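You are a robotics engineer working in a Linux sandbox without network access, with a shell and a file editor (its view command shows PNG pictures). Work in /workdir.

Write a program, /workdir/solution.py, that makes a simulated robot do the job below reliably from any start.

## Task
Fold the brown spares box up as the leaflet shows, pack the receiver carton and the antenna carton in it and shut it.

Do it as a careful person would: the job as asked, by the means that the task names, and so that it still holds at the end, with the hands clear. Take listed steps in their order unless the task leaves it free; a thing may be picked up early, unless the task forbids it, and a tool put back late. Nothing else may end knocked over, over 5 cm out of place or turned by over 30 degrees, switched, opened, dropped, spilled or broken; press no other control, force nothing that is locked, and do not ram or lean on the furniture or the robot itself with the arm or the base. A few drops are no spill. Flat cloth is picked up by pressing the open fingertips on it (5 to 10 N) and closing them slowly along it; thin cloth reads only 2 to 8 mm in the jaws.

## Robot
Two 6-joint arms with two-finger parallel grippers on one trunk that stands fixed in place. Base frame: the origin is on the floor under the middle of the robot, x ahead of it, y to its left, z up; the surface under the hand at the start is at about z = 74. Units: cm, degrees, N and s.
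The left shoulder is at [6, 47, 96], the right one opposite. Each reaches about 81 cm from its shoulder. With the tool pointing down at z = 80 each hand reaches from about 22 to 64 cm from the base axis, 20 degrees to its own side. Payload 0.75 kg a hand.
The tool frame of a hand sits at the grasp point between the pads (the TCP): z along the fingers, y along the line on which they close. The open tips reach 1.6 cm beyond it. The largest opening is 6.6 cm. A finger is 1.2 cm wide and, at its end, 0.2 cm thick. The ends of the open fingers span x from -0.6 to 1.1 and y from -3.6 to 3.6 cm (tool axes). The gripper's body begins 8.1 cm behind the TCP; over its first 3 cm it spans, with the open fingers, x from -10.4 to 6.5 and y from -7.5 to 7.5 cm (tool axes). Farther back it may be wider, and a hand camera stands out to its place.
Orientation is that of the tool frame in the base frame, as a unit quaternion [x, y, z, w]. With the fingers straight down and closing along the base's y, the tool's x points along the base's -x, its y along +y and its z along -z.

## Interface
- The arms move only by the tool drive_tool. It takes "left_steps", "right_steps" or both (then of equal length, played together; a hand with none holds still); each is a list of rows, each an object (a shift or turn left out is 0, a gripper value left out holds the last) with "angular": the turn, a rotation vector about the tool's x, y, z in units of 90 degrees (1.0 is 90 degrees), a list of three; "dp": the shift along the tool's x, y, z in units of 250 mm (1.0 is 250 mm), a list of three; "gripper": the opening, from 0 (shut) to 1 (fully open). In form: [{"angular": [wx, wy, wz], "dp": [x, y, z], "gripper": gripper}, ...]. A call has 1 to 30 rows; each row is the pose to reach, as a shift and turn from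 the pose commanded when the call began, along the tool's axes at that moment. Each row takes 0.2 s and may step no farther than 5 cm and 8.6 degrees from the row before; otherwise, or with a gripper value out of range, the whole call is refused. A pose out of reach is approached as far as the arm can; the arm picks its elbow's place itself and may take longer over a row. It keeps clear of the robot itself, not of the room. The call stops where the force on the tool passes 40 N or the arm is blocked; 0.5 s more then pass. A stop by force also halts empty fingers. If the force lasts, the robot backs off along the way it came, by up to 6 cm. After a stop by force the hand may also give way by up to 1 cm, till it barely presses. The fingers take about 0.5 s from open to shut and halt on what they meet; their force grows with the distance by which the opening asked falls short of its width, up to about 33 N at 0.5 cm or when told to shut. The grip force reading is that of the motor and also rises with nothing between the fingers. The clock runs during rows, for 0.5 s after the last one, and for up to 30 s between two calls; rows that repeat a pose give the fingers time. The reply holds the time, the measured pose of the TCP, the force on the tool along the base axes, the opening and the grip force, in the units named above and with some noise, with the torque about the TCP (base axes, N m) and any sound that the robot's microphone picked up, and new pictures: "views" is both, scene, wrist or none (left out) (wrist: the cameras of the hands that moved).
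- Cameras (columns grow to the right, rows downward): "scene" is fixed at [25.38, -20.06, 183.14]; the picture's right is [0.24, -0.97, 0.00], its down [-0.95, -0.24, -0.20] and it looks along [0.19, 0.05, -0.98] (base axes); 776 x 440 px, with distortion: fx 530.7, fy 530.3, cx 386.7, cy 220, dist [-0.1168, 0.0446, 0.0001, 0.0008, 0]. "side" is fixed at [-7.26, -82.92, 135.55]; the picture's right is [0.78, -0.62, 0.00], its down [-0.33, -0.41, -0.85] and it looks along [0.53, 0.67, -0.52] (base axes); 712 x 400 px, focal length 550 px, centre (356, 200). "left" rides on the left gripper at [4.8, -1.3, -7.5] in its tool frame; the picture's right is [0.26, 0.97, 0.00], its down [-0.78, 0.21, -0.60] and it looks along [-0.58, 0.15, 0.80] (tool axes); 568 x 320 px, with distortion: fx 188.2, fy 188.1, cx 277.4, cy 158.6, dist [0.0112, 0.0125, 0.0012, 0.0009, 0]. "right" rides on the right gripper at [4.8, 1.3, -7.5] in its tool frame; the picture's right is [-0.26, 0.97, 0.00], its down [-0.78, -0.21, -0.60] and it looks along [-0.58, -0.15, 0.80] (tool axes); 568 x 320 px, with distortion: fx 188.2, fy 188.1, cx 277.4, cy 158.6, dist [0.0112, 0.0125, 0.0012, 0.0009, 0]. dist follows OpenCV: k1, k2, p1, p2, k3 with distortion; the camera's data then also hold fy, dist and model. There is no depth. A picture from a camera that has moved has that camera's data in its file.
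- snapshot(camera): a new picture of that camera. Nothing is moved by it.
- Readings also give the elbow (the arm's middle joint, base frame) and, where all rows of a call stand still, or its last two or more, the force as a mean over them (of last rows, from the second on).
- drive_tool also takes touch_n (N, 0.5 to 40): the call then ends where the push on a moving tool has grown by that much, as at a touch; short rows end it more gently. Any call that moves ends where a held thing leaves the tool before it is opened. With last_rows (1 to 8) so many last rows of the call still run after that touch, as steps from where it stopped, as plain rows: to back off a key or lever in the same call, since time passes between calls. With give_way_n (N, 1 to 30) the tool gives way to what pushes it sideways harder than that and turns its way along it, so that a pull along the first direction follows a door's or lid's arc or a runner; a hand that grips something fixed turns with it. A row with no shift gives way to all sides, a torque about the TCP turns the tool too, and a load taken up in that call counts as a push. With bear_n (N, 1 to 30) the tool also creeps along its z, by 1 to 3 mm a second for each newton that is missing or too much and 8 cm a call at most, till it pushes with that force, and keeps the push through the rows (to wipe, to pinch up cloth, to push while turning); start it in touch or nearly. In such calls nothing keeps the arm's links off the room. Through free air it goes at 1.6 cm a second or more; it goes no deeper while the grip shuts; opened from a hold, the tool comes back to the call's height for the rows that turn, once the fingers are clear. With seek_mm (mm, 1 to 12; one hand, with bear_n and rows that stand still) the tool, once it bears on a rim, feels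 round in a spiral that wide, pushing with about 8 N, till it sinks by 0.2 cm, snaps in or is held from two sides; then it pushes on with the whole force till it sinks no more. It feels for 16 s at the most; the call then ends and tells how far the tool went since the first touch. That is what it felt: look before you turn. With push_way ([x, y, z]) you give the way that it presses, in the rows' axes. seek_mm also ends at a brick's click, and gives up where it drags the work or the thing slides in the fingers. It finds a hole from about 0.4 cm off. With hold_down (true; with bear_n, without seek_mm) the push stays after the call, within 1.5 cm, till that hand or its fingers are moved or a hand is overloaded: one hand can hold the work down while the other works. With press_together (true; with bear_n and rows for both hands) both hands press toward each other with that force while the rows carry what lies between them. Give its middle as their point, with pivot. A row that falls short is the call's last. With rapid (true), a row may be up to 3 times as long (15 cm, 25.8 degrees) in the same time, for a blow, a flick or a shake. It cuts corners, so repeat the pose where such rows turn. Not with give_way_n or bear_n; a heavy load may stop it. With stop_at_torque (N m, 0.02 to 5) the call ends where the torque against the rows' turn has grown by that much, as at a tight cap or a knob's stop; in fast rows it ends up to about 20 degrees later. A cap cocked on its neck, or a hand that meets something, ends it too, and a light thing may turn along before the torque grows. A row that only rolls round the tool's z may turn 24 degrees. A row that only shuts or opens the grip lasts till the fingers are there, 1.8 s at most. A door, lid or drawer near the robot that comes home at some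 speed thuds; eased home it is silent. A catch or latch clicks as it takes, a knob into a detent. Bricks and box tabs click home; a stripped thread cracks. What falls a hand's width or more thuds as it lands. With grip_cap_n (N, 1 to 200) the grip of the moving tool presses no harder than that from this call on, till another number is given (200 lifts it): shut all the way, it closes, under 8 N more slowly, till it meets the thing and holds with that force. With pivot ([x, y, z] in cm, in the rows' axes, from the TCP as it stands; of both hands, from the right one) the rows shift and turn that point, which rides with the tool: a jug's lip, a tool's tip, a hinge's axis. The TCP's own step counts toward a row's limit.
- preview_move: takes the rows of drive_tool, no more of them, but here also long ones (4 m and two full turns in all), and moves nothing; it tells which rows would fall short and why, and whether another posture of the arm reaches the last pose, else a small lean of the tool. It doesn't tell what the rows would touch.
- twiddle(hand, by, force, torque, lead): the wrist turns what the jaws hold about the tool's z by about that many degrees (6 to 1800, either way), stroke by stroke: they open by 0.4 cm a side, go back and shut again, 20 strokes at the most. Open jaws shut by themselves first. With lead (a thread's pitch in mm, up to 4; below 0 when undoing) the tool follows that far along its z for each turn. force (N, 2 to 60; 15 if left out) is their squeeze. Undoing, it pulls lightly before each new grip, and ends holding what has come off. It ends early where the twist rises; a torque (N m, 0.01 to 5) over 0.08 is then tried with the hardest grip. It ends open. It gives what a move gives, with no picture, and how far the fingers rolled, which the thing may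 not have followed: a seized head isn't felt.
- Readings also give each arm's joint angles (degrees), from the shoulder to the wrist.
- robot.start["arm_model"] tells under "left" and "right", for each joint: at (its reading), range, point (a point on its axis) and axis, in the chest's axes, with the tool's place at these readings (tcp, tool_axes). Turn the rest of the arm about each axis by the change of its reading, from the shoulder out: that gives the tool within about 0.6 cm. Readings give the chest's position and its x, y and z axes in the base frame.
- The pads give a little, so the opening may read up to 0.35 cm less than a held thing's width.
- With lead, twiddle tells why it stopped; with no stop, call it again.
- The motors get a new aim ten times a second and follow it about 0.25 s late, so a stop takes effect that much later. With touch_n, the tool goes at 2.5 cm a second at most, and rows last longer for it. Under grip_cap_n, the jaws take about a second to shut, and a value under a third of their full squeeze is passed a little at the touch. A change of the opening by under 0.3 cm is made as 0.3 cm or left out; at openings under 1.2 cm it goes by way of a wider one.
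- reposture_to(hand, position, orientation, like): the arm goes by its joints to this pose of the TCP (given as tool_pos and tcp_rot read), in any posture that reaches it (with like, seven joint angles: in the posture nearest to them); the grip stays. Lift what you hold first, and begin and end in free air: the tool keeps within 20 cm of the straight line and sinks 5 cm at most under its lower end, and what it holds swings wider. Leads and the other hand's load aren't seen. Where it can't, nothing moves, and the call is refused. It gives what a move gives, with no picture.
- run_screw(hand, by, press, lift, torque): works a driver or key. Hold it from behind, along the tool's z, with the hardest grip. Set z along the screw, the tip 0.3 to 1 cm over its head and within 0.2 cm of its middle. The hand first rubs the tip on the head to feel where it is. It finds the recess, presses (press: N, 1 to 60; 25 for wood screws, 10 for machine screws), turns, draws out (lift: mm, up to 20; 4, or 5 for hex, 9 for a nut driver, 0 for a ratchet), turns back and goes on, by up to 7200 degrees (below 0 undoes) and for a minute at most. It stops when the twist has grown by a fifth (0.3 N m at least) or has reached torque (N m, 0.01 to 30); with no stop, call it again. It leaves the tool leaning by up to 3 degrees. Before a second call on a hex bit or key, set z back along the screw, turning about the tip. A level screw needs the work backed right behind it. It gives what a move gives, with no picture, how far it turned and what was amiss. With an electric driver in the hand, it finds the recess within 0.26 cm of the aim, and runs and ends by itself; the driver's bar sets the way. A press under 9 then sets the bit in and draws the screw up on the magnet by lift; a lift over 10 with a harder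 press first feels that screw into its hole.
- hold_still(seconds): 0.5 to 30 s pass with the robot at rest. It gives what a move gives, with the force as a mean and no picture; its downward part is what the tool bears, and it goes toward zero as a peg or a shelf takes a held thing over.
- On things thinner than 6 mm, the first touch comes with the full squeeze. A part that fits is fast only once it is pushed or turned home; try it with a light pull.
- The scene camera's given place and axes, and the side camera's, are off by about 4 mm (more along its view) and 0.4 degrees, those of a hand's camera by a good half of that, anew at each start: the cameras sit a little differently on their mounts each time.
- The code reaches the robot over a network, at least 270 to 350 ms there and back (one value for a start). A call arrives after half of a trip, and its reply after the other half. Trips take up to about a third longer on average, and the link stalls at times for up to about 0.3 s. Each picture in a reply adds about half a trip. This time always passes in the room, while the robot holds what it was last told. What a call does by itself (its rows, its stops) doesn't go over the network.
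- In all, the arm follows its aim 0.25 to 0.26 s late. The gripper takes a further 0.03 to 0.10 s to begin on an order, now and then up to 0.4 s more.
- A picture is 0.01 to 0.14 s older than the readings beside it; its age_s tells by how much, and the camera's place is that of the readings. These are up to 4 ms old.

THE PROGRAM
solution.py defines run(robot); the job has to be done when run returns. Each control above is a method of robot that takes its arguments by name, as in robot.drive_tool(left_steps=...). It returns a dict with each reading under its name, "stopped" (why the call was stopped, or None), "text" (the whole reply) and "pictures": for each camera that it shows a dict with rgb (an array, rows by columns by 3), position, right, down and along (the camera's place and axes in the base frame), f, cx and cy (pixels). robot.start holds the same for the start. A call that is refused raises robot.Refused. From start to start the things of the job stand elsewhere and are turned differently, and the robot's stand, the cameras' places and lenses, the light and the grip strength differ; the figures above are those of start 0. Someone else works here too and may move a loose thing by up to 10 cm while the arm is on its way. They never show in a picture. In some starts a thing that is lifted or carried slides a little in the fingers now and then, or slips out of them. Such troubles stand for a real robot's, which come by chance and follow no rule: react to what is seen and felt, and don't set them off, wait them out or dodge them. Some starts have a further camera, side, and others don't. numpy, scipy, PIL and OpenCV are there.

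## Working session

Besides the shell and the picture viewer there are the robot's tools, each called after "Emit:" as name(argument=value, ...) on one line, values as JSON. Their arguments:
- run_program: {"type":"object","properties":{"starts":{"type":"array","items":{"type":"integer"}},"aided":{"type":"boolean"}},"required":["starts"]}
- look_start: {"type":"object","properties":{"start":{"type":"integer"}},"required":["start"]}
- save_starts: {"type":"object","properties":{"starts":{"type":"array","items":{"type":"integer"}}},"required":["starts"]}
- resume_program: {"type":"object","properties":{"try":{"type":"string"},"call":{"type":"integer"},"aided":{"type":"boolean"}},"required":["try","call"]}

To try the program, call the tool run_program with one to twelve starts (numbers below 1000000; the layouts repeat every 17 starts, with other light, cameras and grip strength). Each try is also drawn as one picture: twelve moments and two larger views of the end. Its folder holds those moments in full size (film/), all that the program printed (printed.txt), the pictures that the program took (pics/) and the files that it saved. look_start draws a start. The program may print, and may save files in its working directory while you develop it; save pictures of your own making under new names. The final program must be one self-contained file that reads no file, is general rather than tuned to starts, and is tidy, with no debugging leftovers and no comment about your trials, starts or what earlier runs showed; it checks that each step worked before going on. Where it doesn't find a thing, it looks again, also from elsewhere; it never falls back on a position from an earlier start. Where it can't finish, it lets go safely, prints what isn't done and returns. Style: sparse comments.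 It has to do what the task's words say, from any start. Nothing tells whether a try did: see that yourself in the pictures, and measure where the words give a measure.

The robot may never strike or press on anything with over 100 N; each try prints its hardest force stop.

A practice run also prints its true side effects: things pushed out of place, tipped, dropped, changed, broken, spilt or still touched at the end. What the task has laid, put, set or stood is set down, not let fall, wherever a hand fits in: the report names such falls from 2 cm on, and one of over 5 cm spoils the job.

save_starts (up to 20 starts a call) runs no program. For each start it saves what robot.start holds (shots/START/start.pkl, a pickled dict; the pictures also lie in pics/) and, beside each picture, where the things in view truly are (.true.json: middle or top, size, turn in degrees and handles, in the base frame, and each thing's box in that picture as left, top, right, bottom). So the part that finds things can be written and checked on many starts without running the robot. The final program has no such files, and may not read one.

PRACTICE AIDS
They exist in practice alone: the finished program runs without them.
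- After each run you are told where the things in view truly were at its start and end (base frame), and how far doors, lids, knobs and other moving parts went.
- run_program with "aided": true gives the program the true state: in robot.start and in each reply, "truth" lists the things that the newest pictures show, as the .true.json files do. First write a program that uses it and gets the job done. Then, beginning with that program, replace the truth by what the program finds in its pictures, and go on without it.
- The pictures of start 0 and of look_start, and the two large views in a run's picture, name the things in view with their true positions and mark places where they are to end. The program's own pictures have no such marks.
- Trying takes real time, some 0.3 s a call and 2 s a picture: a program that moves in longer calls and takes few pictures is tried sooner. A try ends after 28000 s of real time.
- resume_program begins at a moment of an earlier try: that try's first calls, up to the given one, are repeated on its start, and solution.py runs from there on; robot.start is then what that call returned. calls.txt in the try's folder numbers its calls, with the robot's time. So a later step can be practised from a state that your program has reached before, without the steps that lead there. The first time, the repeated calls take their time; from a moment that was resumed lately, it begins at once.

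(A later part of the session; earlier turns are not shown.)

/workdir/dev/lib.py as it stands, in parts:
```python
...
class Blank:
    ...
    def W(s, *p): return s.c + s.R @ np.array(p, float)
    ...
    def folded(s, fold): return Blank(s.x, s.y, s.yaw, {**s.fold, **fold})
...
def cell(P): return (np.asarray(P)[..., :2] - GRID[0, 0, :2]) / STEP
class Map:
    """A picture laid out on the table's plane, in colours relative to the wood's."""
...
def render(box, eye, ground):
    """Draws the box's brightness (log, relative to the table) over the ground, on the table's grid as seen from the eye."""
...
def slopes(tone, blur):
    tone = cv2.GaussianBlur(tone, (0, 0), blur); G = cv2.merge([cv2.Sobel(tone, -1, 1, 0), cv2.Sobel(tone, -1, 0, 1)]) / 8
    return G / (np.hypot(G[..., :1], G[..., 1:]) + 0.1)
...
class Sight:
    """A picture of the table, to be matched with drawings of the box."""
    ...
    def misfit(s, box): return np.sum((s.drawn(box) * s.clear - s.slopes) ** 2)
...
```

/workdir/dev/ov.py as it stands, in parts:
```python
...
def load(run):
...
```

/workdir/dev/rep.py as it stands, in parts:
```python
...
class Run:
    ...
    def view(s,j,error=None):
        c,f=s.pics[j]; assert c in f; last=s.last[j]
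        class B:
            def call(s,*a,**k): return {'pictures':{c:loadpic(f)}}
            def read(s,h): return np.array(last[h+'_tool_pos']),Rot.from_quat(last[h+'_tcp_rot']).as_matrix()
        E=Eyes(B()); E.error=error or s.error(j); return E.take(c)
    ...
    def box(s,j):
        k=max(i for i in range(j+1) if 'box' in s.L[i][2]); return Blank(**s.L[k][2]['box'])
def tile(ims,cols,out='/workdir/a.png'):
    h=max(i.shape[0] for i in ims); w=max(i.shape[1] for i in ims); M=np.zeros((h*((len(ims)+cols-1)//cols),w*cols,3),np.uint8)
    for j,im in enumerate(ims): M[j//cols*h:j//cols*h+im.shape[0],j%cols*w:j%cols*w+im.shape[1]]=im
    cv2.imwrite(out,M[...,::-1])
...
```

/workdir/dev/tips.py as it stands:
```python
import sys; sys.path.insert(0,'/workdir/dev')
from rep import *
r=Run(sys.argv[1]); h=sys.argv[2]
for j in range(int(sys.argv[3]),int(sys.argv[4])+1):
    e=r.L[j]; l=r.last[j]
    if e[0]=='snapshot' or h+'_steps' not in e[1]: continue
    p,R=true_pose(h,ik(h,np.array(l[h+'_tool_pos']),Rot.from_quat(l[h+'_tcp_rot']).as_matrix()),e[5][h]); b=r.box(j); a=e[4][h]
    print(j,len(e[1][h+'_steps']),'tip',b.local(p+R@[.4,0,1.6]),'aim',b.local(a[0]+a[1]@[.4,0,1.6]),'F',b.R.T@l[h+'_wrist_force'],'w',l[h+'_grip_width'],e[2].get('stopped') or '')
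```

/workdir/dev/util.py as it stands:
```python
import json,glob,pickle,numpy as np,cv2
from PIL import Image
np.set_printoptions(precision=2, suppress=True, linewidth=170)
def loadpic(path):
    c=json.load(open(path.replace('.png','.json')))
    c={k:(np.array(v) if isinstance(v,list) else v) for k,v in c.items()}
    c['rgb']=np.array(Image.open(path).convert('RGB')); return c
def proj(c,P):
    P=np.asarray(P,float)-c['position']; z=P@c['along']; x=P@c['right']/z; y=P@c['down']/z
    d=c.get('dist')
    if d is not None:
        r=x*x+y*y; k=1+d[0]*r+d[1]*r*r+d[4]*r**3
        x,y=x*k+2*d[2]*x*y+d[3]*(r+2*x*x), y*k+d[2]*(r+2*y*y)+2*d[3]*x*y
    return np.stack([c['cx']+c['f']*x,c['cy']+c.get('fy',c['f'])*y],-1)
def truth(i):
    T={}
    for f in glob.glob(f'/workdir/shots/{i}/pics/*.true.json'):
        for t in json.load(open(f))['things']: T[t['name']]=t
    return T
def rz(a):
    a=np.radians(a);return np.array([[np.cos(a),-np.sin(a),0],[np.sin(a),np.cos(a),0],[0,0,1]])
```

```bash
cd /workdir; cut -c1-200 runs/059_start29/dbg.txt | head -32; echo; cut -c1-330 runs/060_start21/dbg.txt | sed 's/np.float64//g; s/array//g; s/ENf=[0-9]* //; s/EFf=[0-9]* //; s/fro=90 //' | grep -v confirm | cut -c1-250 | sed -n '/roll the front/,$p'
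```

```text
== [0] find the blank
[3] look 0.31  | (33.3,-8.1,145) d(-0.3,0.4,-0) 
== [3] learn the arms' errors
[30] look 0.31  | (33.3,-8.1,145) d(-0.3,0.4,-1) 
calibrated [181, 106, 96, 91, 32, 78, 43, 71, 80, 72, 125] 0.91 [-0.9  -0.15 -0.08  3.66  2.24  0.44  0.47  0.42  0.09] [ 0.68  0.02 -0.05 -1.22 -0.35  0.06 -0.27  0.08 -0.01]
  edge 19.0 dense [-0.01 -0.12  0.  ]
[31] calibrated | (33.3,-8.1,145) d(-0.2,-0.1,-1) 
== [31] put the receiver carton aside
[32] scene receiver 25.0 24.2 120 0.86
[34] hover receiver 25.2 24.0 120 0.83 ([25.2, 24.2, 74.8], 118.0)
  [36] NOTE ["left hand out of reach, approached as far as the arm can: row 3 (row 3: the arm would meet the robot's body; short by 0.4 cm and 0.0 degrees)"]
[38] gripped 5.05 15.8 [ 0.02 -0.01  0.82] | (33.3,-8.1,145) d(-0.2,-0.1,-1) 
[45] down 5.07 16.6 [0.1  0.01 0.52] | (33.3,-8.1,145) d(-0.2,-0.1,-1) 
== [48] put the antenna carton aside
[50] scene antenna 37.0 30.5 114 0.77
[52] hover antenna 37.2 30.2 114 0.76 ([37.2, 30.4, 74.8], 114.0)
[56] gripped 4.07 16.1 [-0.01  0.18  0.36] | (33.3,-8.1,145) d(-0.2,-0.1,-1) 
[63] down 4.07 15.5 [ 0.09 -0.06  0.34] | (33.3,-8.1,145) d(-0.2,-0.1,-1) 
== [66] lay the blank square
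[68] look 0.31  | (33.3,-8.1,145) d(-0.2,-0.0,-1) 
  [70] confirm 0.27 0.27
  [76] NOTE ["right hand out of reach, approached as far as the arm can: row 7 (row 7: the arm would meet the robot's body; short by 0.8 cm and 0.0 degrees)"]
  [77] NOTE ["right hand out of reach, approached as far as the arm can: row 1 (row 1: the arm would meet the robot's body; short by 0.9 cm and 0.0 degrees)"]
  [78] NOTE ["right hand out of reach, approached as far as the arm can: row 1 (row 1: the arm would meet the robot's body; short by 1.3 cm and 0.0 degrees)"]
[90] look 0.48  | (29.8,-7.3,152) d(15.0,-27.6,-118) 
  [91] NOTE ['right hand out of reach, approached as far as the arm can: row 20 (row 20: the arm is stretched; short by 0.9 cm and 2.0 degrees)']
  [93] confirm 0.11 -0.00
  [95] NOTE ['right hand out of reach, approached as far as the arm can: row 1 (row 1: joint 2 at its end (1 is at the shoulder); short by 1.2 cm and 1.0 degrees)']
  [96] NOTE ['right hand out of reach, approached as far as the arm can: row 1 (row 1: joint 2 at its end (1 is at the shoulder); short by 0.8 cm and 1.0 degrees)']
[106] look 0.49  | (29.6,-7.3,152) d(14.9,-28.6,-119) 
  [107] NOTE ['right hand out of reach, approached as far as the arm can: row 21 (row 21: the arm is stretched; short by 0.8 cm and 1.0 degrees)']
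  [109] confirm 0.11 0.01

== [349] roll the front wall over
[361] up | (38.6,1.1,175) d(-0.2,-0.3,-1) SN=74 SF=73 ENb=79 EFb=79 fro=79 top=8 inn=28
[364] rest | (38.6,1.1,175) d(-0.2,-0.3,-1) SN=74 SF=73 ENb=79 EFb=79 fro=38 inn=17
[368] above [-0.14  4.16  7.55] | (38.6,1.1,175) d(-0.2,-0.3,-1) SN=74 SF=73 ENb=79 EFb=79 fro=38 inn=17
[371] braced [-0.27  4.22  4.05] 2.33 0.0 | (38.6,1.1,175) d(-0.2,-0.3,-1) SN=92 SF=90 ENb=81 EFb=79 fro=31 inn=17
[374] up | (38.6,1.1,175) d(-0.2,-0.3,-1) SN=92 SF=90 ENb=81 EFb=80 top=7 inn=24
  left the tool
[382] rolled [-4.34  0.02  0.38] 4.14 0.4 | (38.7,1.1,175) d(-0.3,-0.3,-1) SN=90 SF=90 ENb=79 EFb=79 top=98 inn=41
[390] shut 0.84 [-4.   -8.25  2.02] 22.2 | (38.5,0.8,176) d(-0.1,-0.0,0) SN=88 SF=88 ENb=77 EFb=76 top=73 inn=107
  [392] NOTE ['right hand out of reach, approached as far as the arm can: row 22 (row 22: the arm would meet the other arm; short by 0.4 cm and 2.0 degrees)']
[398] landed [ 4.33 -8.41  6.79] [-4.26 -8.8   2.02] | (38.8,1.3,176) d(-0.4,-0.6,0) SN=88 SF=88 ENb=76 EFb=75 top=74 inn=106
  [400] NOTE ['heard: click, click']
[401] pressed [ 4.3  -8.4   6.61] [1.7, 6.0, 19.9] [-4.31 -8.82  1.8 ] [0.7, -1.5, 19.8] 22.9 | (38.8,1.3,176) d(-0.4,-0.6,0) SN=89 SF=89 ENb=76 EFb=75 top=86 inn=94
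  [402] NOTE ['right hand out of reach, approached as far as the arm can: row 8 (row 8: the arm would meet the other arm; short by 0.5 cm and 0.0 degrees)']
  [403] NOTE ['right hand out of reach, approached as far as the arm can: row 3 (row 3: the arm would meet the other arm; short by 2.7 cm and 3.0 degrees)']
  [406] NOTE ['left hand out of reach, approached as far as the arm can: row 3 (row 3: the arm would meet the other arm; short by 0.3 cm and 0.0 degrees)']
  [407] NOTE ['left hand out of reach, approached as far as the arm can: row 1 (row 1: the arm would meet the other arm; short by 0.5 cm and 0.0 degrees)']
[408] open 5.05 [-4.23 -8.26  1.44] 0.1 | (38.8,1.3,176) d(-0.4,-0.6,0) SN=89 SF=89 ENb=76 EFb=75 top=87 inn=92
[411] look 0.76 fro:90 | (38.8,1.3,176) d(-0.0,-0.2,0) SN=89 SF=89 ENb=76 EFb=75 top=87 inn=92
== [411] fold the back wall up
!! [420] stopped in row 6 (right hand): the force on the tool passed its limit at 54 N (the readings are from after the stop); the commanded pose is now the measured one
[421]  | (40.4,1.3,188) d(-1.6,-0.3,12) SN=91 SF=89 ENb=76 EFb=75 top=87 inn=92
[429] look 0.77  | (40.4,1.3,188) d(0.0,-0.2,0) top=87 inn=92
  believed {'SF': 89, 'SN': 89, 'inn': 92, 'ENb': 79, 'EFb': 79, 'ENf': 90, 'EFf': 90, 'fro': 90, 'top': 88}
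[441] ear [ 0.14  0.   -0.29] | (40.3,1.3,188) d(0.1,-0.2,0) SN=90 SF=89 ENb=169 EFb=75 top=88 inn=92
[447] ear [-0.    0.02 -0.03] | (40.3,1.3,188) d(0.1,-0.2,0) SN=90 SF=89 ENb=91 EFb=165 top=88 inn=92
[453] look 0.77 ENb:89 EFb:89 | (40.3,1.3,188) d(0.0,-0.1,0) top=88 inn=92
[465] look 0.75  | (34.6,7.9,190) d(-0.1,-0.1,-1) SN=90 top=88 inn=92
[484] look 0.78  | (34.2,8.3,187) d(-0.1,-0.1,-1) SN=90 top=88 inn=92
[486] hover (0, -1) | (34.2,8.3,187) d(-0.1,-0.1,-1) SN=90 SF=89 ENb=91 EFb=90 top=88
[500] rolled [0.09 0.31 0.08] [([ 0.16,  0.01, -0.01]), 5.21, 9.1, (5.17, 9.8), (5.14, 8.9), (5.1, 12.3), (5.08, 5.4), (5.03, 5.7), (4.98, 5.3), (4.92, 5.9)] | (34.3,8.1,187) d(-0.2,0.1,-1) SN=90 SF=89 ENb=91 EFb=90 top=88 fla=46
[504] look 0.75  | (34.2,8.2,188) d(-0.0,-0.3,0) SN=90 top=88 inn=92 fla=21
[515] up 88 | (34.2,8.1,187) d(-0.0,-0.2,-1) SN=89 SF=89 top=88 inn=92 bac=88 lid=12 fla=27
[527] look 0.75  | (34.3,8.1,187) d(-0.1,-0.2,-1) SN=89 top=88 inn=92 fla=22
== [527] fold the far wing in
[546] look 0.75  | (34.1,8.3,185) d(-0.1,-0.2,-1) SN=89 top=88 inn=92 fla=22
[549] hover (1, 0) | (34.1,8.3,185) d(-0.1,-0.2,-1) SN=89 SF=89 ENb=90 EFb=90 inn=92 fla=22
[563] rolled [-0.47  0.24  0.09] [([-0.24, -0.03, -0.05]), 5.16, 9.6, (5.13, 13.1), (5.1, 12.9), (4.99, 8.9), (4.96, 8.1), (4.9, 5.6), (4.67, 4.8), (4.6, 7.0)] | (34.2,8.2,185) d(-0.1,-0.1,-1) SN=89 SF=89 ENb=90 EFb=90 top=88 inn=92 WF=42 fla=22
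[568] look 0.74  | (34.2,8.2,184) d(-0.0,-0.2,-1) SN=89 top=88 inn=92 fla=22
[583] over [ 0.02  0.11 -0.13] | (34.3,8.1,184) d(-0.1,-0.1,-1) SN=89 SF=89 ENb=90 EFb=90 top=88 inn=92 WF=163 fla=22
[590] look 0.75 WF:91 | (34.3,8.1,184) d(-0.1,-0.2,-0) SN=89 top=88 inn=92 fla=22
== [590] fold the near wing in
[602] look 0.77  | (38.6,8.5,182) d(-0.0,-0.2,-0) SN=89 top=88 inn=92 fla=22
[605] hover (-1, 0) | (38.6,8.5,182) d(-0.0,-0.2,-0) SN=89 SF=89 ENb=90 EFb=90 top=88 inn=92 bac=2 lid=-2 WF=90 fla=22
[619] rolled [ 0.43 -0.16  0.09] [([ 0.1 , -0.05,  0.07]), 5.14, 9.1, (5.1, 12.7), (5.08, 12.0), (5.05, 11.4), (5.03, 5.5), (4.98, 5.4), (4.94, 5.7), (4.89, 5.0)] | (38.7,8.5,182) d(-0.1,-0.2,-0) t1 SN=89 SF=89 ENb=90 EFb=90 top=88 inn=92 WN=45 WF=90
[624] look 0.78  | (39.1,8.7,182) d(-0.1,-0.2,0) SN=89 top=88 inn=92 WN=20 fla=22
[640] over [-0.16 -0.18  0.03] | (39.2,8.5,182) d(-0.2,-0.0,0) t1 SN=89 SF=89 ENb=90 EFb=90 top=88 inn=92 WN=163 WF=90 fla=22
[647] look 0.80 WN:91 | (39.2,8.5,182) d(-0.1,-0.2,0) SN=89 top=88 inn=92 WN=91 fla=22
== [647] fold the flap in
[662] over [-0.26  0.1  -0.  ] | (39.2,8.5,182) d(-0.1,-0.2,0) SN=89 SF=89 ENb=90 EFb=90 top=88 inn=92 WN=91 WF=90 fla=103
[670] look 0.77  | (39.2,8.4,182) d(-0.0,-0.2,0) SN=89 top=88 inn=92 WN=91 fla=55
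[670] flap 0 | (39.2,8.4,182) d(-0.0,-0.2,0) SN=89 top=88 inn=92 WN=91 fla=55
!! [670] the flap did not stay folded
[671]  | (39.2,8.4,182) d(-0.0,-0.2,0) SN=89 top=88 inn=92 WN=91 fla=55
[672] look 0.81  | (39.2,8.4,182) d(-0.1,-0.1,0) SN=89 top=88 inn=92 WN=91 fla=55
  believed {'SF': 89, 'SN': 89, 'inn': 92, 'ENb': 89, 'EFb': 89, 'ENf': 90, 'EFf': 90, 'fro': 90, 'top': 88, 'fla': 0, 'WF': 91, 'WN': 91}
[684] look 0.77  | (34.5,8.1,184) d(-0.1,-0.2,0) SN=89 top=88 inn=92 lid=-2 WN=91 fla=55
[686] hover (0, -1) | (34.5,8.1,184) d(-0.1,-0.2,0) SN=89 SF=89 ENb=90 EFb=90 top=88 bac=2 lid=-2 WN=91 WF=90 fla=55
[694] rolled [ 0.13  0.66 -0.02] [([0.19, 0.13, 0.02]), 4.72, 0.1, (4.63, 0.0)] | (34.5,7.8,184) d(-0.0,0.1,0) SN=89 SF=89 ENb=90 EFb=90 top=88 bac=2 lid=-2 WN=91 WF=90 fla=54
!! [696] the card slipped out of the pinch
[697]  | (34.5,7.6,184) d(-0.0,0.3,0) SN=89 SF=89 ENb=90 EFb=90 top=88 bac=2 lid=-2 WN=91 WF=90 fla=54
[701] look 0.77  | (34.5,7.6,184) d(0.0,-0.1,-0) SN=89 top=88 inn=92 lid=-2 WN=91 fla=54
  believed {'SF': 89, 'SN': 89, 'inn': 92, 'ENb': 89, 'EFb': 89, 'ENf': 90, 'EFf': 90, 'fro': 90, 'top': 88, 'fla': 0, 'WF': 91, 'WN': 91}
[703] hover (0, -1) | (34.5,7.6,184) d(0.0,-0.1,-0) SN=89 SF=89 ENb=90 EFb=90 top=88 bac=2 lid=-2 WN=91 WF=90 fla=54
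[711] rolled [ 0.07  0.45 -0.05] [([ 0.09,  0.13, -0.02]), 4.65, 0.1, (4.6, 0.0)] | (34.6,7.3,184) d(-0.1,0.2,-0) t1 SN=89 SF=89 ENb=90 EFb=90 top=88 bac=2 WN=91 WF=90 fla=54
!! [713] the card slipped out of the pinch
[714]  | (34.6,7.4,184) d(-0.1,0.1,-0) SN=89 SF=89 ENb=90 EFb=90 top=88 bac=2 lid=-2 WN=91 WF=90 fla=54
[718] look 0.77  | (34.6,7.4,184) d(-0.0,-0.2,-0) SN=89 top=88 inn=92 lid=-2 WN=91 fla=54
  believed {'SF': 89, 'SN': 89, 'inn': 92, 'ENb': 89, 'EFb': 89, 'ENf': 90, 'EFf': 90, 'fro': 90, 'top': 88, 'fla': 0, 'WF': 91, 'WN': 91}
[720] hover (0, -1) | (34.6,7.4,184) d(-0.0,-0.2,-0) SN=89 SF=89 ENb=90 EFb=90 top=88 bac=2 lid=-2 WN=91 WF=90 fla=54
[728] rolled [-0.11  0.35 -0.03] [([-0.09,  0.1 , -0.01]), 4.74, 0.1, (4.68, 0.1)] | (34.6,7.1,184) d(0.0,0.1,-0) t2 SN=89 SF=89 ENb=90 EFb=90 top=88 bac=2 WN=91 WF=90 fla=54
!! [730] the card slipped out of the pinch
[731]  | (34.6,7.3,185) d(-0.0,-0.1,1) SN=89 SF=89 ENb=90 EFb=90 top=88 bac=2 lid=-2 WN=91 WF=90 fla=54
```

```bash
cd /workdir; cat > /tmp/t.py <<'EOF'
import sys,json,time; sys.path.insert(0,'/workdir/dev'); sys.path.insert(0,'/workdir')
from rep import *
r=Run('059'); r2=Run('060')
ims=[r.view(68).rgb.astype(np.uint8), r.view(90).rgb.astype(np.uint8), r2.view(194).rgb.astype(np.uint8), r2.view(670).rgb.astype(np.uint8)]
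tile(ims,2)
print([j for j in r2.pics if 660<j<675])
EOF
python3 /tmp/t.py
```

```text
Traceback (most recent call last):
  File "/tmp/t.py", line 4, in <module>
    ims=[r.view(68).rgb.astype(np.uint8), r.view(90).rgb.astype(np.uint8), r2.view(194).rgb.astype(np.uint8), r2.view(670).rgb.astype(np.uint8)]
                                          ~~~~~~^^^^
  File "/workdir/dev/rep.py", line 17, in view
    c,f=s.pics[j]; assert c in f; last=s.last[j]
        ~~~~~~^^^
KeyError: 90
```

```bash
cd /workdir; cat > /tmp/t.py <<'EOF'
import sys,json,time; sys.path.insert(0,'/workdir/dev'); sys.path.insert(0,'/workdir')
from rep import *
r=Run('059'); r2=Run('060')
print([(j,r.pics[j][0]) for j in r.pics if 66<j<100],[(j,r2.pics[j][0]) for j in r2.pics if 660<j<675])
j=[j for j in r.pics if j>80][0]
ims=[r.view(68).rgb.astype(np.uint8), r.view(j).rgb.astype(np.uint8), r2.view(194).rgb.astype(np.uint8), r2.view(670).rgb.astype(np.uint8)]
tile(ims,2)
EOF
python3 /tmp/t.py
```

```text
[(68, 'scene'), (70, 'scene'), (87, 'scene'), (89, 'left'), (93, 'scene')] [(662, 'right'), (665, 'right'), (670, 'scene'), (671, 'scene'), (672, 'scene'), (674, 'scene')]
```

View /workdir/a.png

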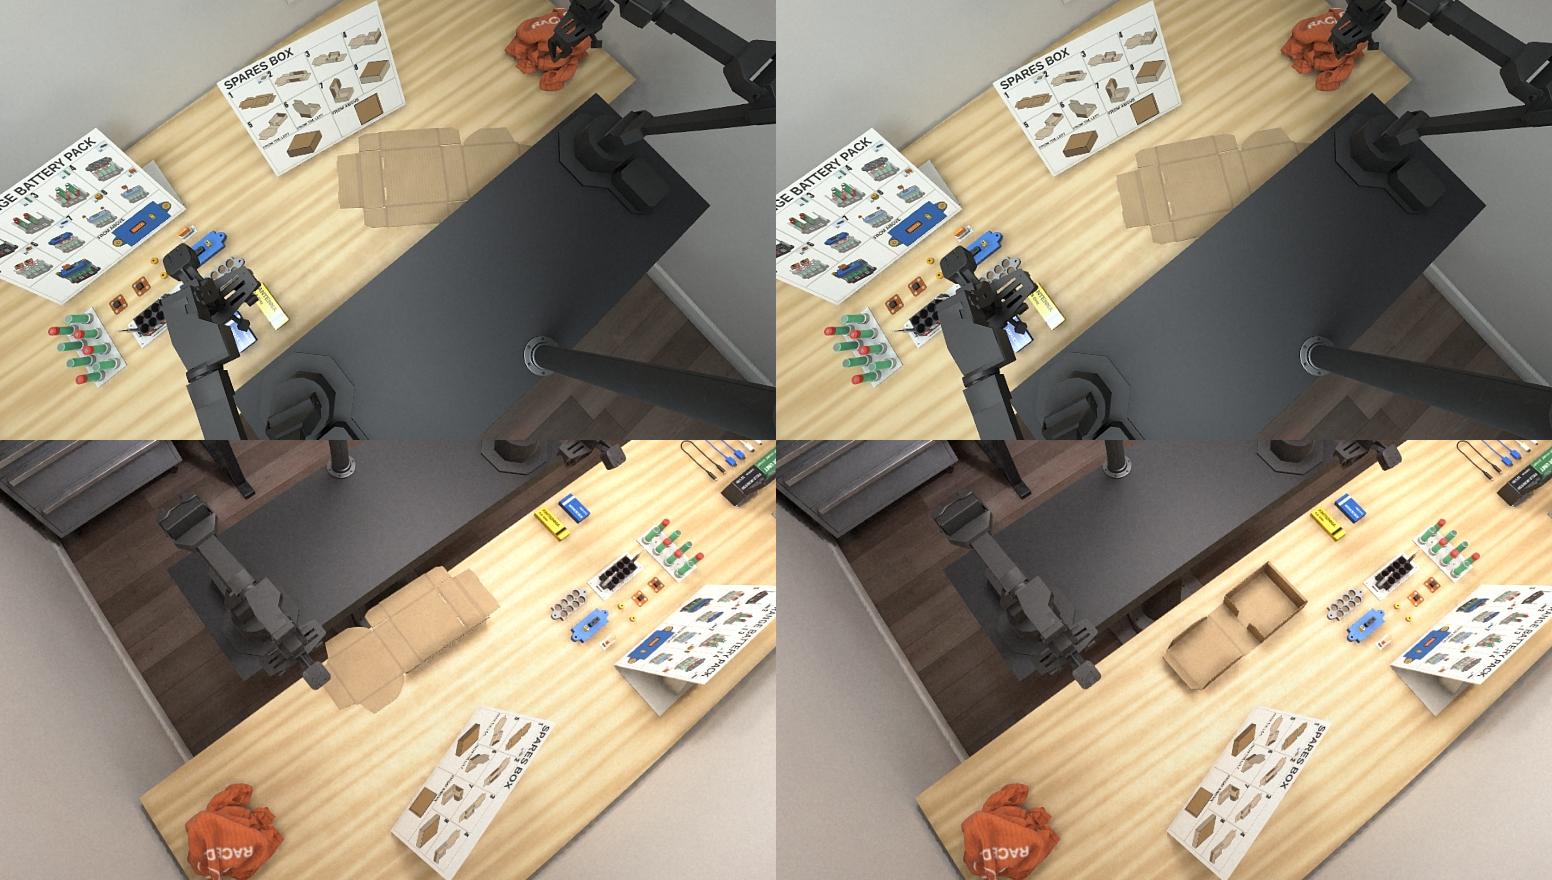

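```bash
cd /workdir; python3 dev/tips.py 060 right 411 421; python3 dev/tips.py 060 left 411 421; echo; python3 dev/tips.py 060 right 465 480; python3 dev/tips.py 060 left 465 480
cat > /tmp/t.py <<'EOF'
import sys,json,time; sys.path.insert(0,'/workdir/dev'); sys.path.insert(0,'/workdir')
from rep import *
r=Run('060'); b=r.box(670); ims=[]
for j in (665,670):
    v=r.view(j); sg=Sight(v,23); print(j,[round(sg.misfit(b.folded({'flap':a}))) for a in (0,20,45,55,65)])
    M=Map(v); i,k=cell(b.W(0,26,0)).astype(int); sl=np.s_[i-70:i+70,k-60:k+60]
    big=lambda a:cv2.resize(np.uint8(np.clip(a,0,255)),None,fx=2.6,fy=2.6)
    g=lambda a:np.dstack([a]*3)
    ims+=[big(g(200+M.lum[sl]*150)),big(g(200+render(b.folded({'flap':55}),v.p,sg.ground)[sl]*150)),big(g(sg.clear[sl][...,0]*255)),big(g(np.linalg.norm(sg.slopes[sl],axis=-1)*255))]
tile(ims,4)
EOF
python3 /tmp/t.py
```

```text
418 24 tip [11.29  1.8   3.9 ] aim [ 5.28 13.3   8.1 ] F [12.85 18.14 30.  ] w 0.0 
419 2 tip [11.28  1.74  3.9 ] aim [ 5.28 13.3   8.1 ] F [11.8  18.76 29.8 ] w 0.0 
420 6 tip [ 5.56 11.14  0.42] aim [ 5.28 13.3   1.1 ] F [0.13 0.91 3.  ] w 0.0 stopped in row 6 (right hand): the force on the tool passed its limit at 54 N (the readings are from after the stop); the commanded pose is now the measured one
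412 17 tip [-0.49 -7.77 13.76] aim [ 0.  -7.3 14. ] F [ 2.83 -1.59  1.9 ] w 1.76 
414 9 tip [ 0.18 -7.5   6.73] aim [ 0.  -7.3  7. ] F [ 0.91 -1.43  3.3 ] w 0.0 
415 5 tip [ 0.15 -7.47  6.42] aim [ 0.  -7.3  6.6] F [ 4.52 -2.76  2.7 ] w 0.0 
416 4 tip [-0.16 -7.19  5.94] aim [ 0.  -7.3  5.7] F [ 4.62 -2.65  3.  ] w 0.0 
417 3 tip [-0.21 -7.16  5.89] aim [-0.16 -7.19  5.94] F [ 2.32 -1.53 11.6 ] w 0.0 

472 17 tip [ 0.32 24.11  7.88] aim [-0.  24.   8.3] F [-0.52 -0.61  2.1 ] w 1.5 
473 9 tip [ 0.15 23.78  1.2 ] aim [-0.  24.   1.3] F [-1.75 -1.2   3.  ] w 1.5 
474 4 tip [ 0.03 23.85  0.89] aim [-0.  24.   0.9] F [-0.72 -0.58  3.5 ] w 1.5 
475 4 tip [ 0.26 23.94  0.42] aim [-0. 24.  0.] F [ 8.51  5.22 13.2 ] w 1.51 
476 2 tip [ 0.25 23.97  0.41] aim [ 0.26 23.94  0.42] F [-2.84 -1.6   7.4 ] w 1.47 
477 20 tip [ 4.37 23.86  0.47] aim [ 5.14 23.19  0.41] F [-7.8  -0.88  3.8 ] w 1.48 
478 3 tip [ 4.88 23.65  0.49] aim [ 5.14 23.19  0.41] F [-6.88 -0.34  3.5 ] w 1.51 
479 3 tip [ 5.23 23.05  0.52] aim [ 5.14 23.19  0.41] F [-2.51  1.28  3.2 ] w 1.51 
466 18 tip [-0.25 -2.25  8.07] aim [-0.  -2.   8.3] F [-0.82  1.07  2.9 ] w 1.5 
468 9 tip [-0.04 -2.07  1.31] aim [-0.  -2.   1.3] F [ 1.06 -1.42  5.  ] w 1.48 
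469 4 tip [ 0.18 -2.01  0.86] aim [-0.  -2.   0.9] F [ 2.12 -4.98  3.9 ] w 1.48 
470 4 tip [-0.13 -1.67  0.73] aim [-0. -2.  0.] F [ 4.9  -8.04 15.3 ] w 1.48 
471 2 tip [-0.12 -1.61  0.74] aim [-0.13 -1.67  0.73] F [ 2.34 -6.54 11.7 ] w 1.45 
477 20 tip [ 0.06 -1.6   0.77] aim [ 0.05 -1.84  0.73] F [-3.24  7.12  3.2 ] w 1.43 
478 3 tip [ 0.18 -1.72  0.78] aim [ 0.05 -1.84  0.73] F [-1.81  3.9   3.8 ] w 1.45 
479 3 tip [ 0.19 -1.82  0.74] aim [ 0.05 -1.84  0.73] F [-2.05  3.74  4.  ] w 1.43 
480 4 tip [ 0.22 -2.07  2.34] aim [ 0.19 -1.82  2.74] F [-2.17  4.17 -5.8 ] w 1.5 
665 [3859, 3876, 3883, 3828, 3958]
670 [6109, 6098, 6092, 6183, 6255]
```

View /workdir/a.png

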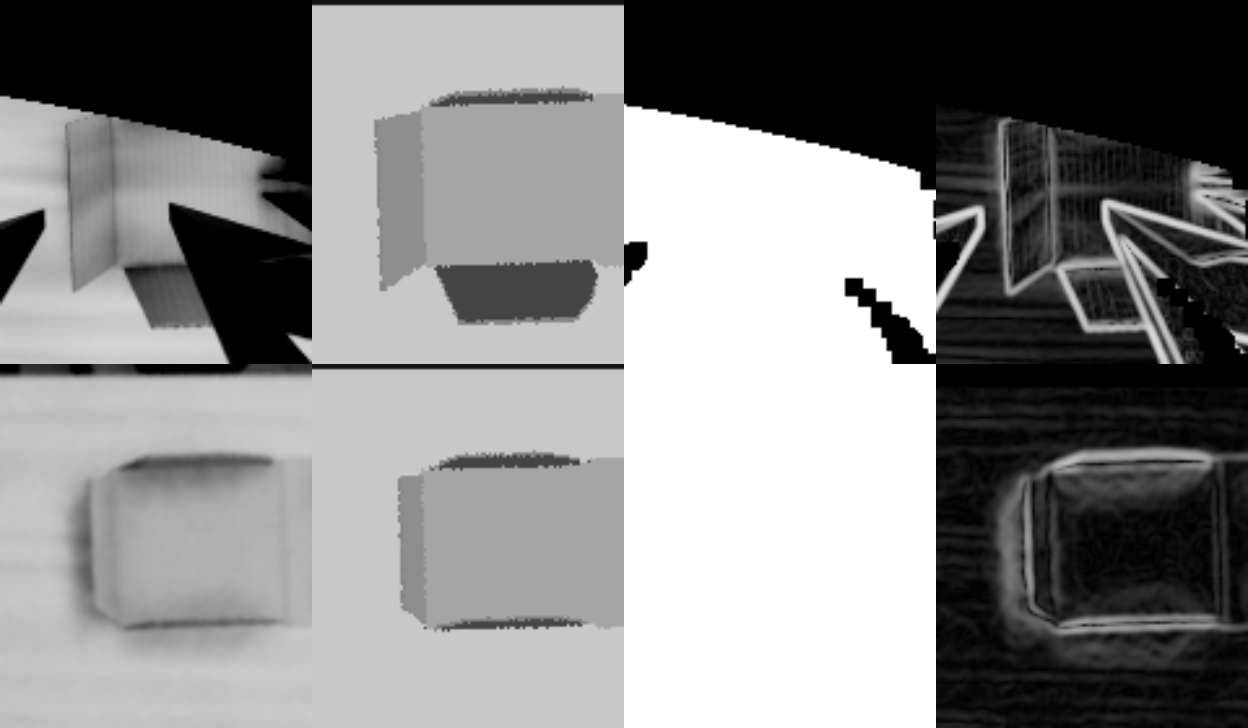

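```bash
cd /workdir; python3 - <<'EOF'
import pickle
L=pickle.load(open('runs/060_start21/log.pkl','rb'))
for j in (410,411,417,418,419,420):
    print(j,L[j][0],L[j][2].get('right_joint angles'),L[j][2].get('right_tool_pos'))
print(L[418][2]['text'][:1200])
EOF
grep -n "^ *41[0-9]\b\|^ *40[0-9]\b" runs/060_start21/calls.txt | cut -c1-150
```

```text
410 drive_tool [69.5, 50.5, 0.0, 56.0, -25.8, 55.7, -0.1] [34.51, 8.81, 84.49]
411 snapshot None None
417 drive_tool [69.5, 50.3, 0.0, 55.9, -25.7, 55.8, -0.1] [34.54, 8.91, 84.81]
418 drive_tool [50.2, 38.7, 0.0, 97.4, 66.0, 44.6, -112.8] [28.14, -0.45, 79.9]
419 drive_tool [50.2, 38.7, 0.0, 97.4, 66.1, 44.6, -112.8] [28.16, -0.39, 79.9]
420 drive_tool [37.1, 37.6, 0.0, 110.4, 75.8, 42.2, -120.7] [33.24, -10.12, 76.41]
clock: 989.0
left_tool_pos: [39.27, 9.41, 80.33]
left_tcp_rot: [0.052, 0.911, -0.408, -0.012]
left_wrist_force: [-0.9, 2.4, 12.5]
left_ft_torque: [-0.12, 0.12, 0.0]
left_grip_width: 0.0
left_grasp_force: 0.1
left_joint angles: [33.4, 35.8, 0.0, 105.0, 77.4, 42.2, -35.8]
left_elbow: [24.7, 34.71, 116.92]
right_tool_pos: [28.14, -0.45, 79.9]
right_tcp_rot: [0.771, -0.511, -0.328, -0.193]
right_wrist_force: [-14.2, -17.1, 30.0]
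right_ft_torque: [-0.56, -0.91, -0.73]
right_grip_width: 0.0
right_grasp_force: 25.8
right_joint angles: [50.2, 38.7, 0.0, 97.4, 66.0, 44.6, -112.8]
right_elbow: [21.0, -29.0, 115.71]
right joints allow a turn about the tool's z of: [280.0, -60.0]
chest position: [-0.07, -0.02, 95.98]
chest axes: [[1.0, 0.0, 0.0006], [0.0, 1.0, 0.0003], [-0.0006, -0.0003, 1.0]]
400:400 950.7 s drive_tool
401:401 951.0 s snapshot
402:402 953.7 s drive_tool
403:403 955.1 s drive_tool
404:404 956.6 s drive_tool
405:405 958.0 s drive_tool
406:406 959.5 s drive_tool
407:407 960.6 s drive_tool
408:408 960.9 s snapshot
409:409 964.0 s drive_tool
410:410 968.4 s drive_tool
411:411 968.8 s snapshot
412:412 974.5 s drive_tool
413:413 974.9 s snapshot
414:414 978.3 s drive_tool
415:415 980.2 s drive_tool
416:416 981.9 s drive_tool
417:417 983.3 s drive_tool
418:418 989.0 s drive_tool
419:419 990.3 s drive_tool
```

```bash
cd /workdir; python3 - <<'EOF'
import pickle,numpy as np
np.set_printoptions(precision=2,suppress=True)
L=pickle.load(open('runs/060_start21/log.pkl','rb'))
for j in range(391,411):
    e=L[j]
    if e[0]!='drive_tool': continue
    print(j,{k:len(v) for k,v in e[1].items() if 'steps' in k},'R',e[2].get('right_tool_pos'),'cmd',e[3]['right'][0],'L',e[2].get('left_tool_pos'),'cmd',e[3]['left'][0])
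print([ (k,v) for k,v in L[403][2].items() if 'reach' in k or 'command' in k or 'pose' in k])
print(L[403][2]['text'][:700])
EOF
python3 dev/rep.py 060 3 398 401 411
```

```text
391 {'right_steps': 9} R [39.4, -4.04, 87.35] cmd [39.08 -4.76 85.26] L [43.24, 8.49, 77.45] cmd [43.42  8.78 77.7 ]
392 {'right_steps': 24} R [34.03, 7.43, 90.85] cmd [33.98  8.3  84.84] L [43.28, 8.54, 77.46] cmd [43.42  8.78 77.7 ]
393 {'right_steps': 2} R [34.12, 7.49, 90.87] cmd [33.98  8.3  84.84] L [43.29, 8.56, 77.46] cmd [43.42  8.78 77.7 ]
394 {'right_steps': 5} R [34.04, 8.67, 84.12] cmd [34.    8.26 81.86] L [43.3, 8.58, 77.46] cmd [43.42  8.78 77.7 ]
395 {'right_steps': 4} R [34.27, 8.42, 82.48] cmd [34.01  8.25 81.46] L [43.3, 8.59, 77.46] cmd [43.42  8.78 77.7 ]
396 {'right_steps': 4} R [34.47, 8.7, 82.16] cmd [34.01  8.24 80.57] L [43.56, 8.87, 77.46] cmd [43.42  8.78 77.7 ]
397 {'right_steps': 3} R [34.45, 8.75, 82.15] cmd [34.    8.17 80.12] L [43.56, 8.88, 77.45] cmd [43.42  8.78 77.7 ]
399 {'left_steps': 4} R [34.48, 8.75, 82.14] cmd [34.    8.17 80.12] L [43.57, 8.9, 77.41] cmd [43.7   9.12 77.72]
400 {'left_steps': 9, 'right_steps': 9} R [34.48, 8.74, 81.97] cmd [33.34  6.84 77.47] L [43.6, 8.9, 77.23] cmd [42.71 10.1  74.53]
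402 {'right_steps': 11} R [34.46, 8.62, 83.86] cmd [34.35  9.   88.76] L [43.59, 8.9, 77.2] cmd [42.71 10.1  74.53]
403 {'right_steps': 24} R [34.46, 8.62, 83.98] cmd [ 27.45 -45.75 101.96] L [43.59, 8.9, 77.2] cmd [42.71 10.1  74.53]
404 {'right_steps': 3} R [34.46, 8.63, 84.04] cmd [ 27.45 -45.75 101.96] L [43.59, 8.9, 77.2] cmd [42.71 10.1  74.53]
405 {'left_steps': 3} R [34.49, 8.65, 84.09] cmd [42.48 -4.13 91.  ] L [43.39, 8.78, 76.42] cmd [43.48  8.11 77.62]
406 {'left_steps': 3} R [34.49, 8.7, 84.18] cmd [42.48 -4.13 91.  ] L [43.45, 8.45, 76.76] cmd [43.18  7.88 76.66]
407 {'left_steps': 3} R [34.49, 8.71, 84.22] cmd [42.48 -4.13 91.  ] L [43.48, 8.34, 76.87] cmd [43.1   6.89 76.66]
409 {'left_steps': 10} R [34.51, 8.77, 84.32] cmd [42.48 -4.13 91.  ] L [43.67, 9.72, 84.43] cmd [43.87  8.32 85.6 ]
410 {'left_steps': 18} R [34.51, 8.81, 84.49] cmd [42.48 -4.13 91.  ] L [27.82, 43.69, 101.84] cmd [ 27.75  42.49 101.87]
[('right hand out of reach, approached as far as the arm can', 'row 3 (row 3: the arm would meet the other arm; short by 2.7 cm and 3.0 degrees)')]
clock: 955.1
left_tool_pos: [43.59, 8.9, 77.2]
left_tcp_rot: [0.05, 0.999, 0.004, 0.017]
left_wrist_force: [0.1, -0.8, 19.7]
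left_ft_torque: [0.16, 0.19, 0.08]
left_grip_width: 0.85
left_grasp_force: 22.7
left_joint angles: [46.0, 49.1, 0.0, 68.6, -1.8, 61.2, 41.0]
left_elbow: [24.5, 27.91, 111.1]
right_tool_pos: [34.46, 8.62, 83.98]
right_tcp_rot: [-0.629, 0.737, -0.082, 0.234]
right_wrist_force: [-0.4, 0.8, -4.0]
right_ft_torque: [0.08, -0.04, -0.05]
right_grip_width: 2.58
right_grasp_force: 0.0
right_joint angles: [69.5, 50.8, 0.0, 56.3, -25.8, 55.7, 0.0]
right_elbow: [15.5, -21.71, 110.29]
right hand out of reach, approached as far as the arm can: row 3 (row 3: the arm would meet the oth
```

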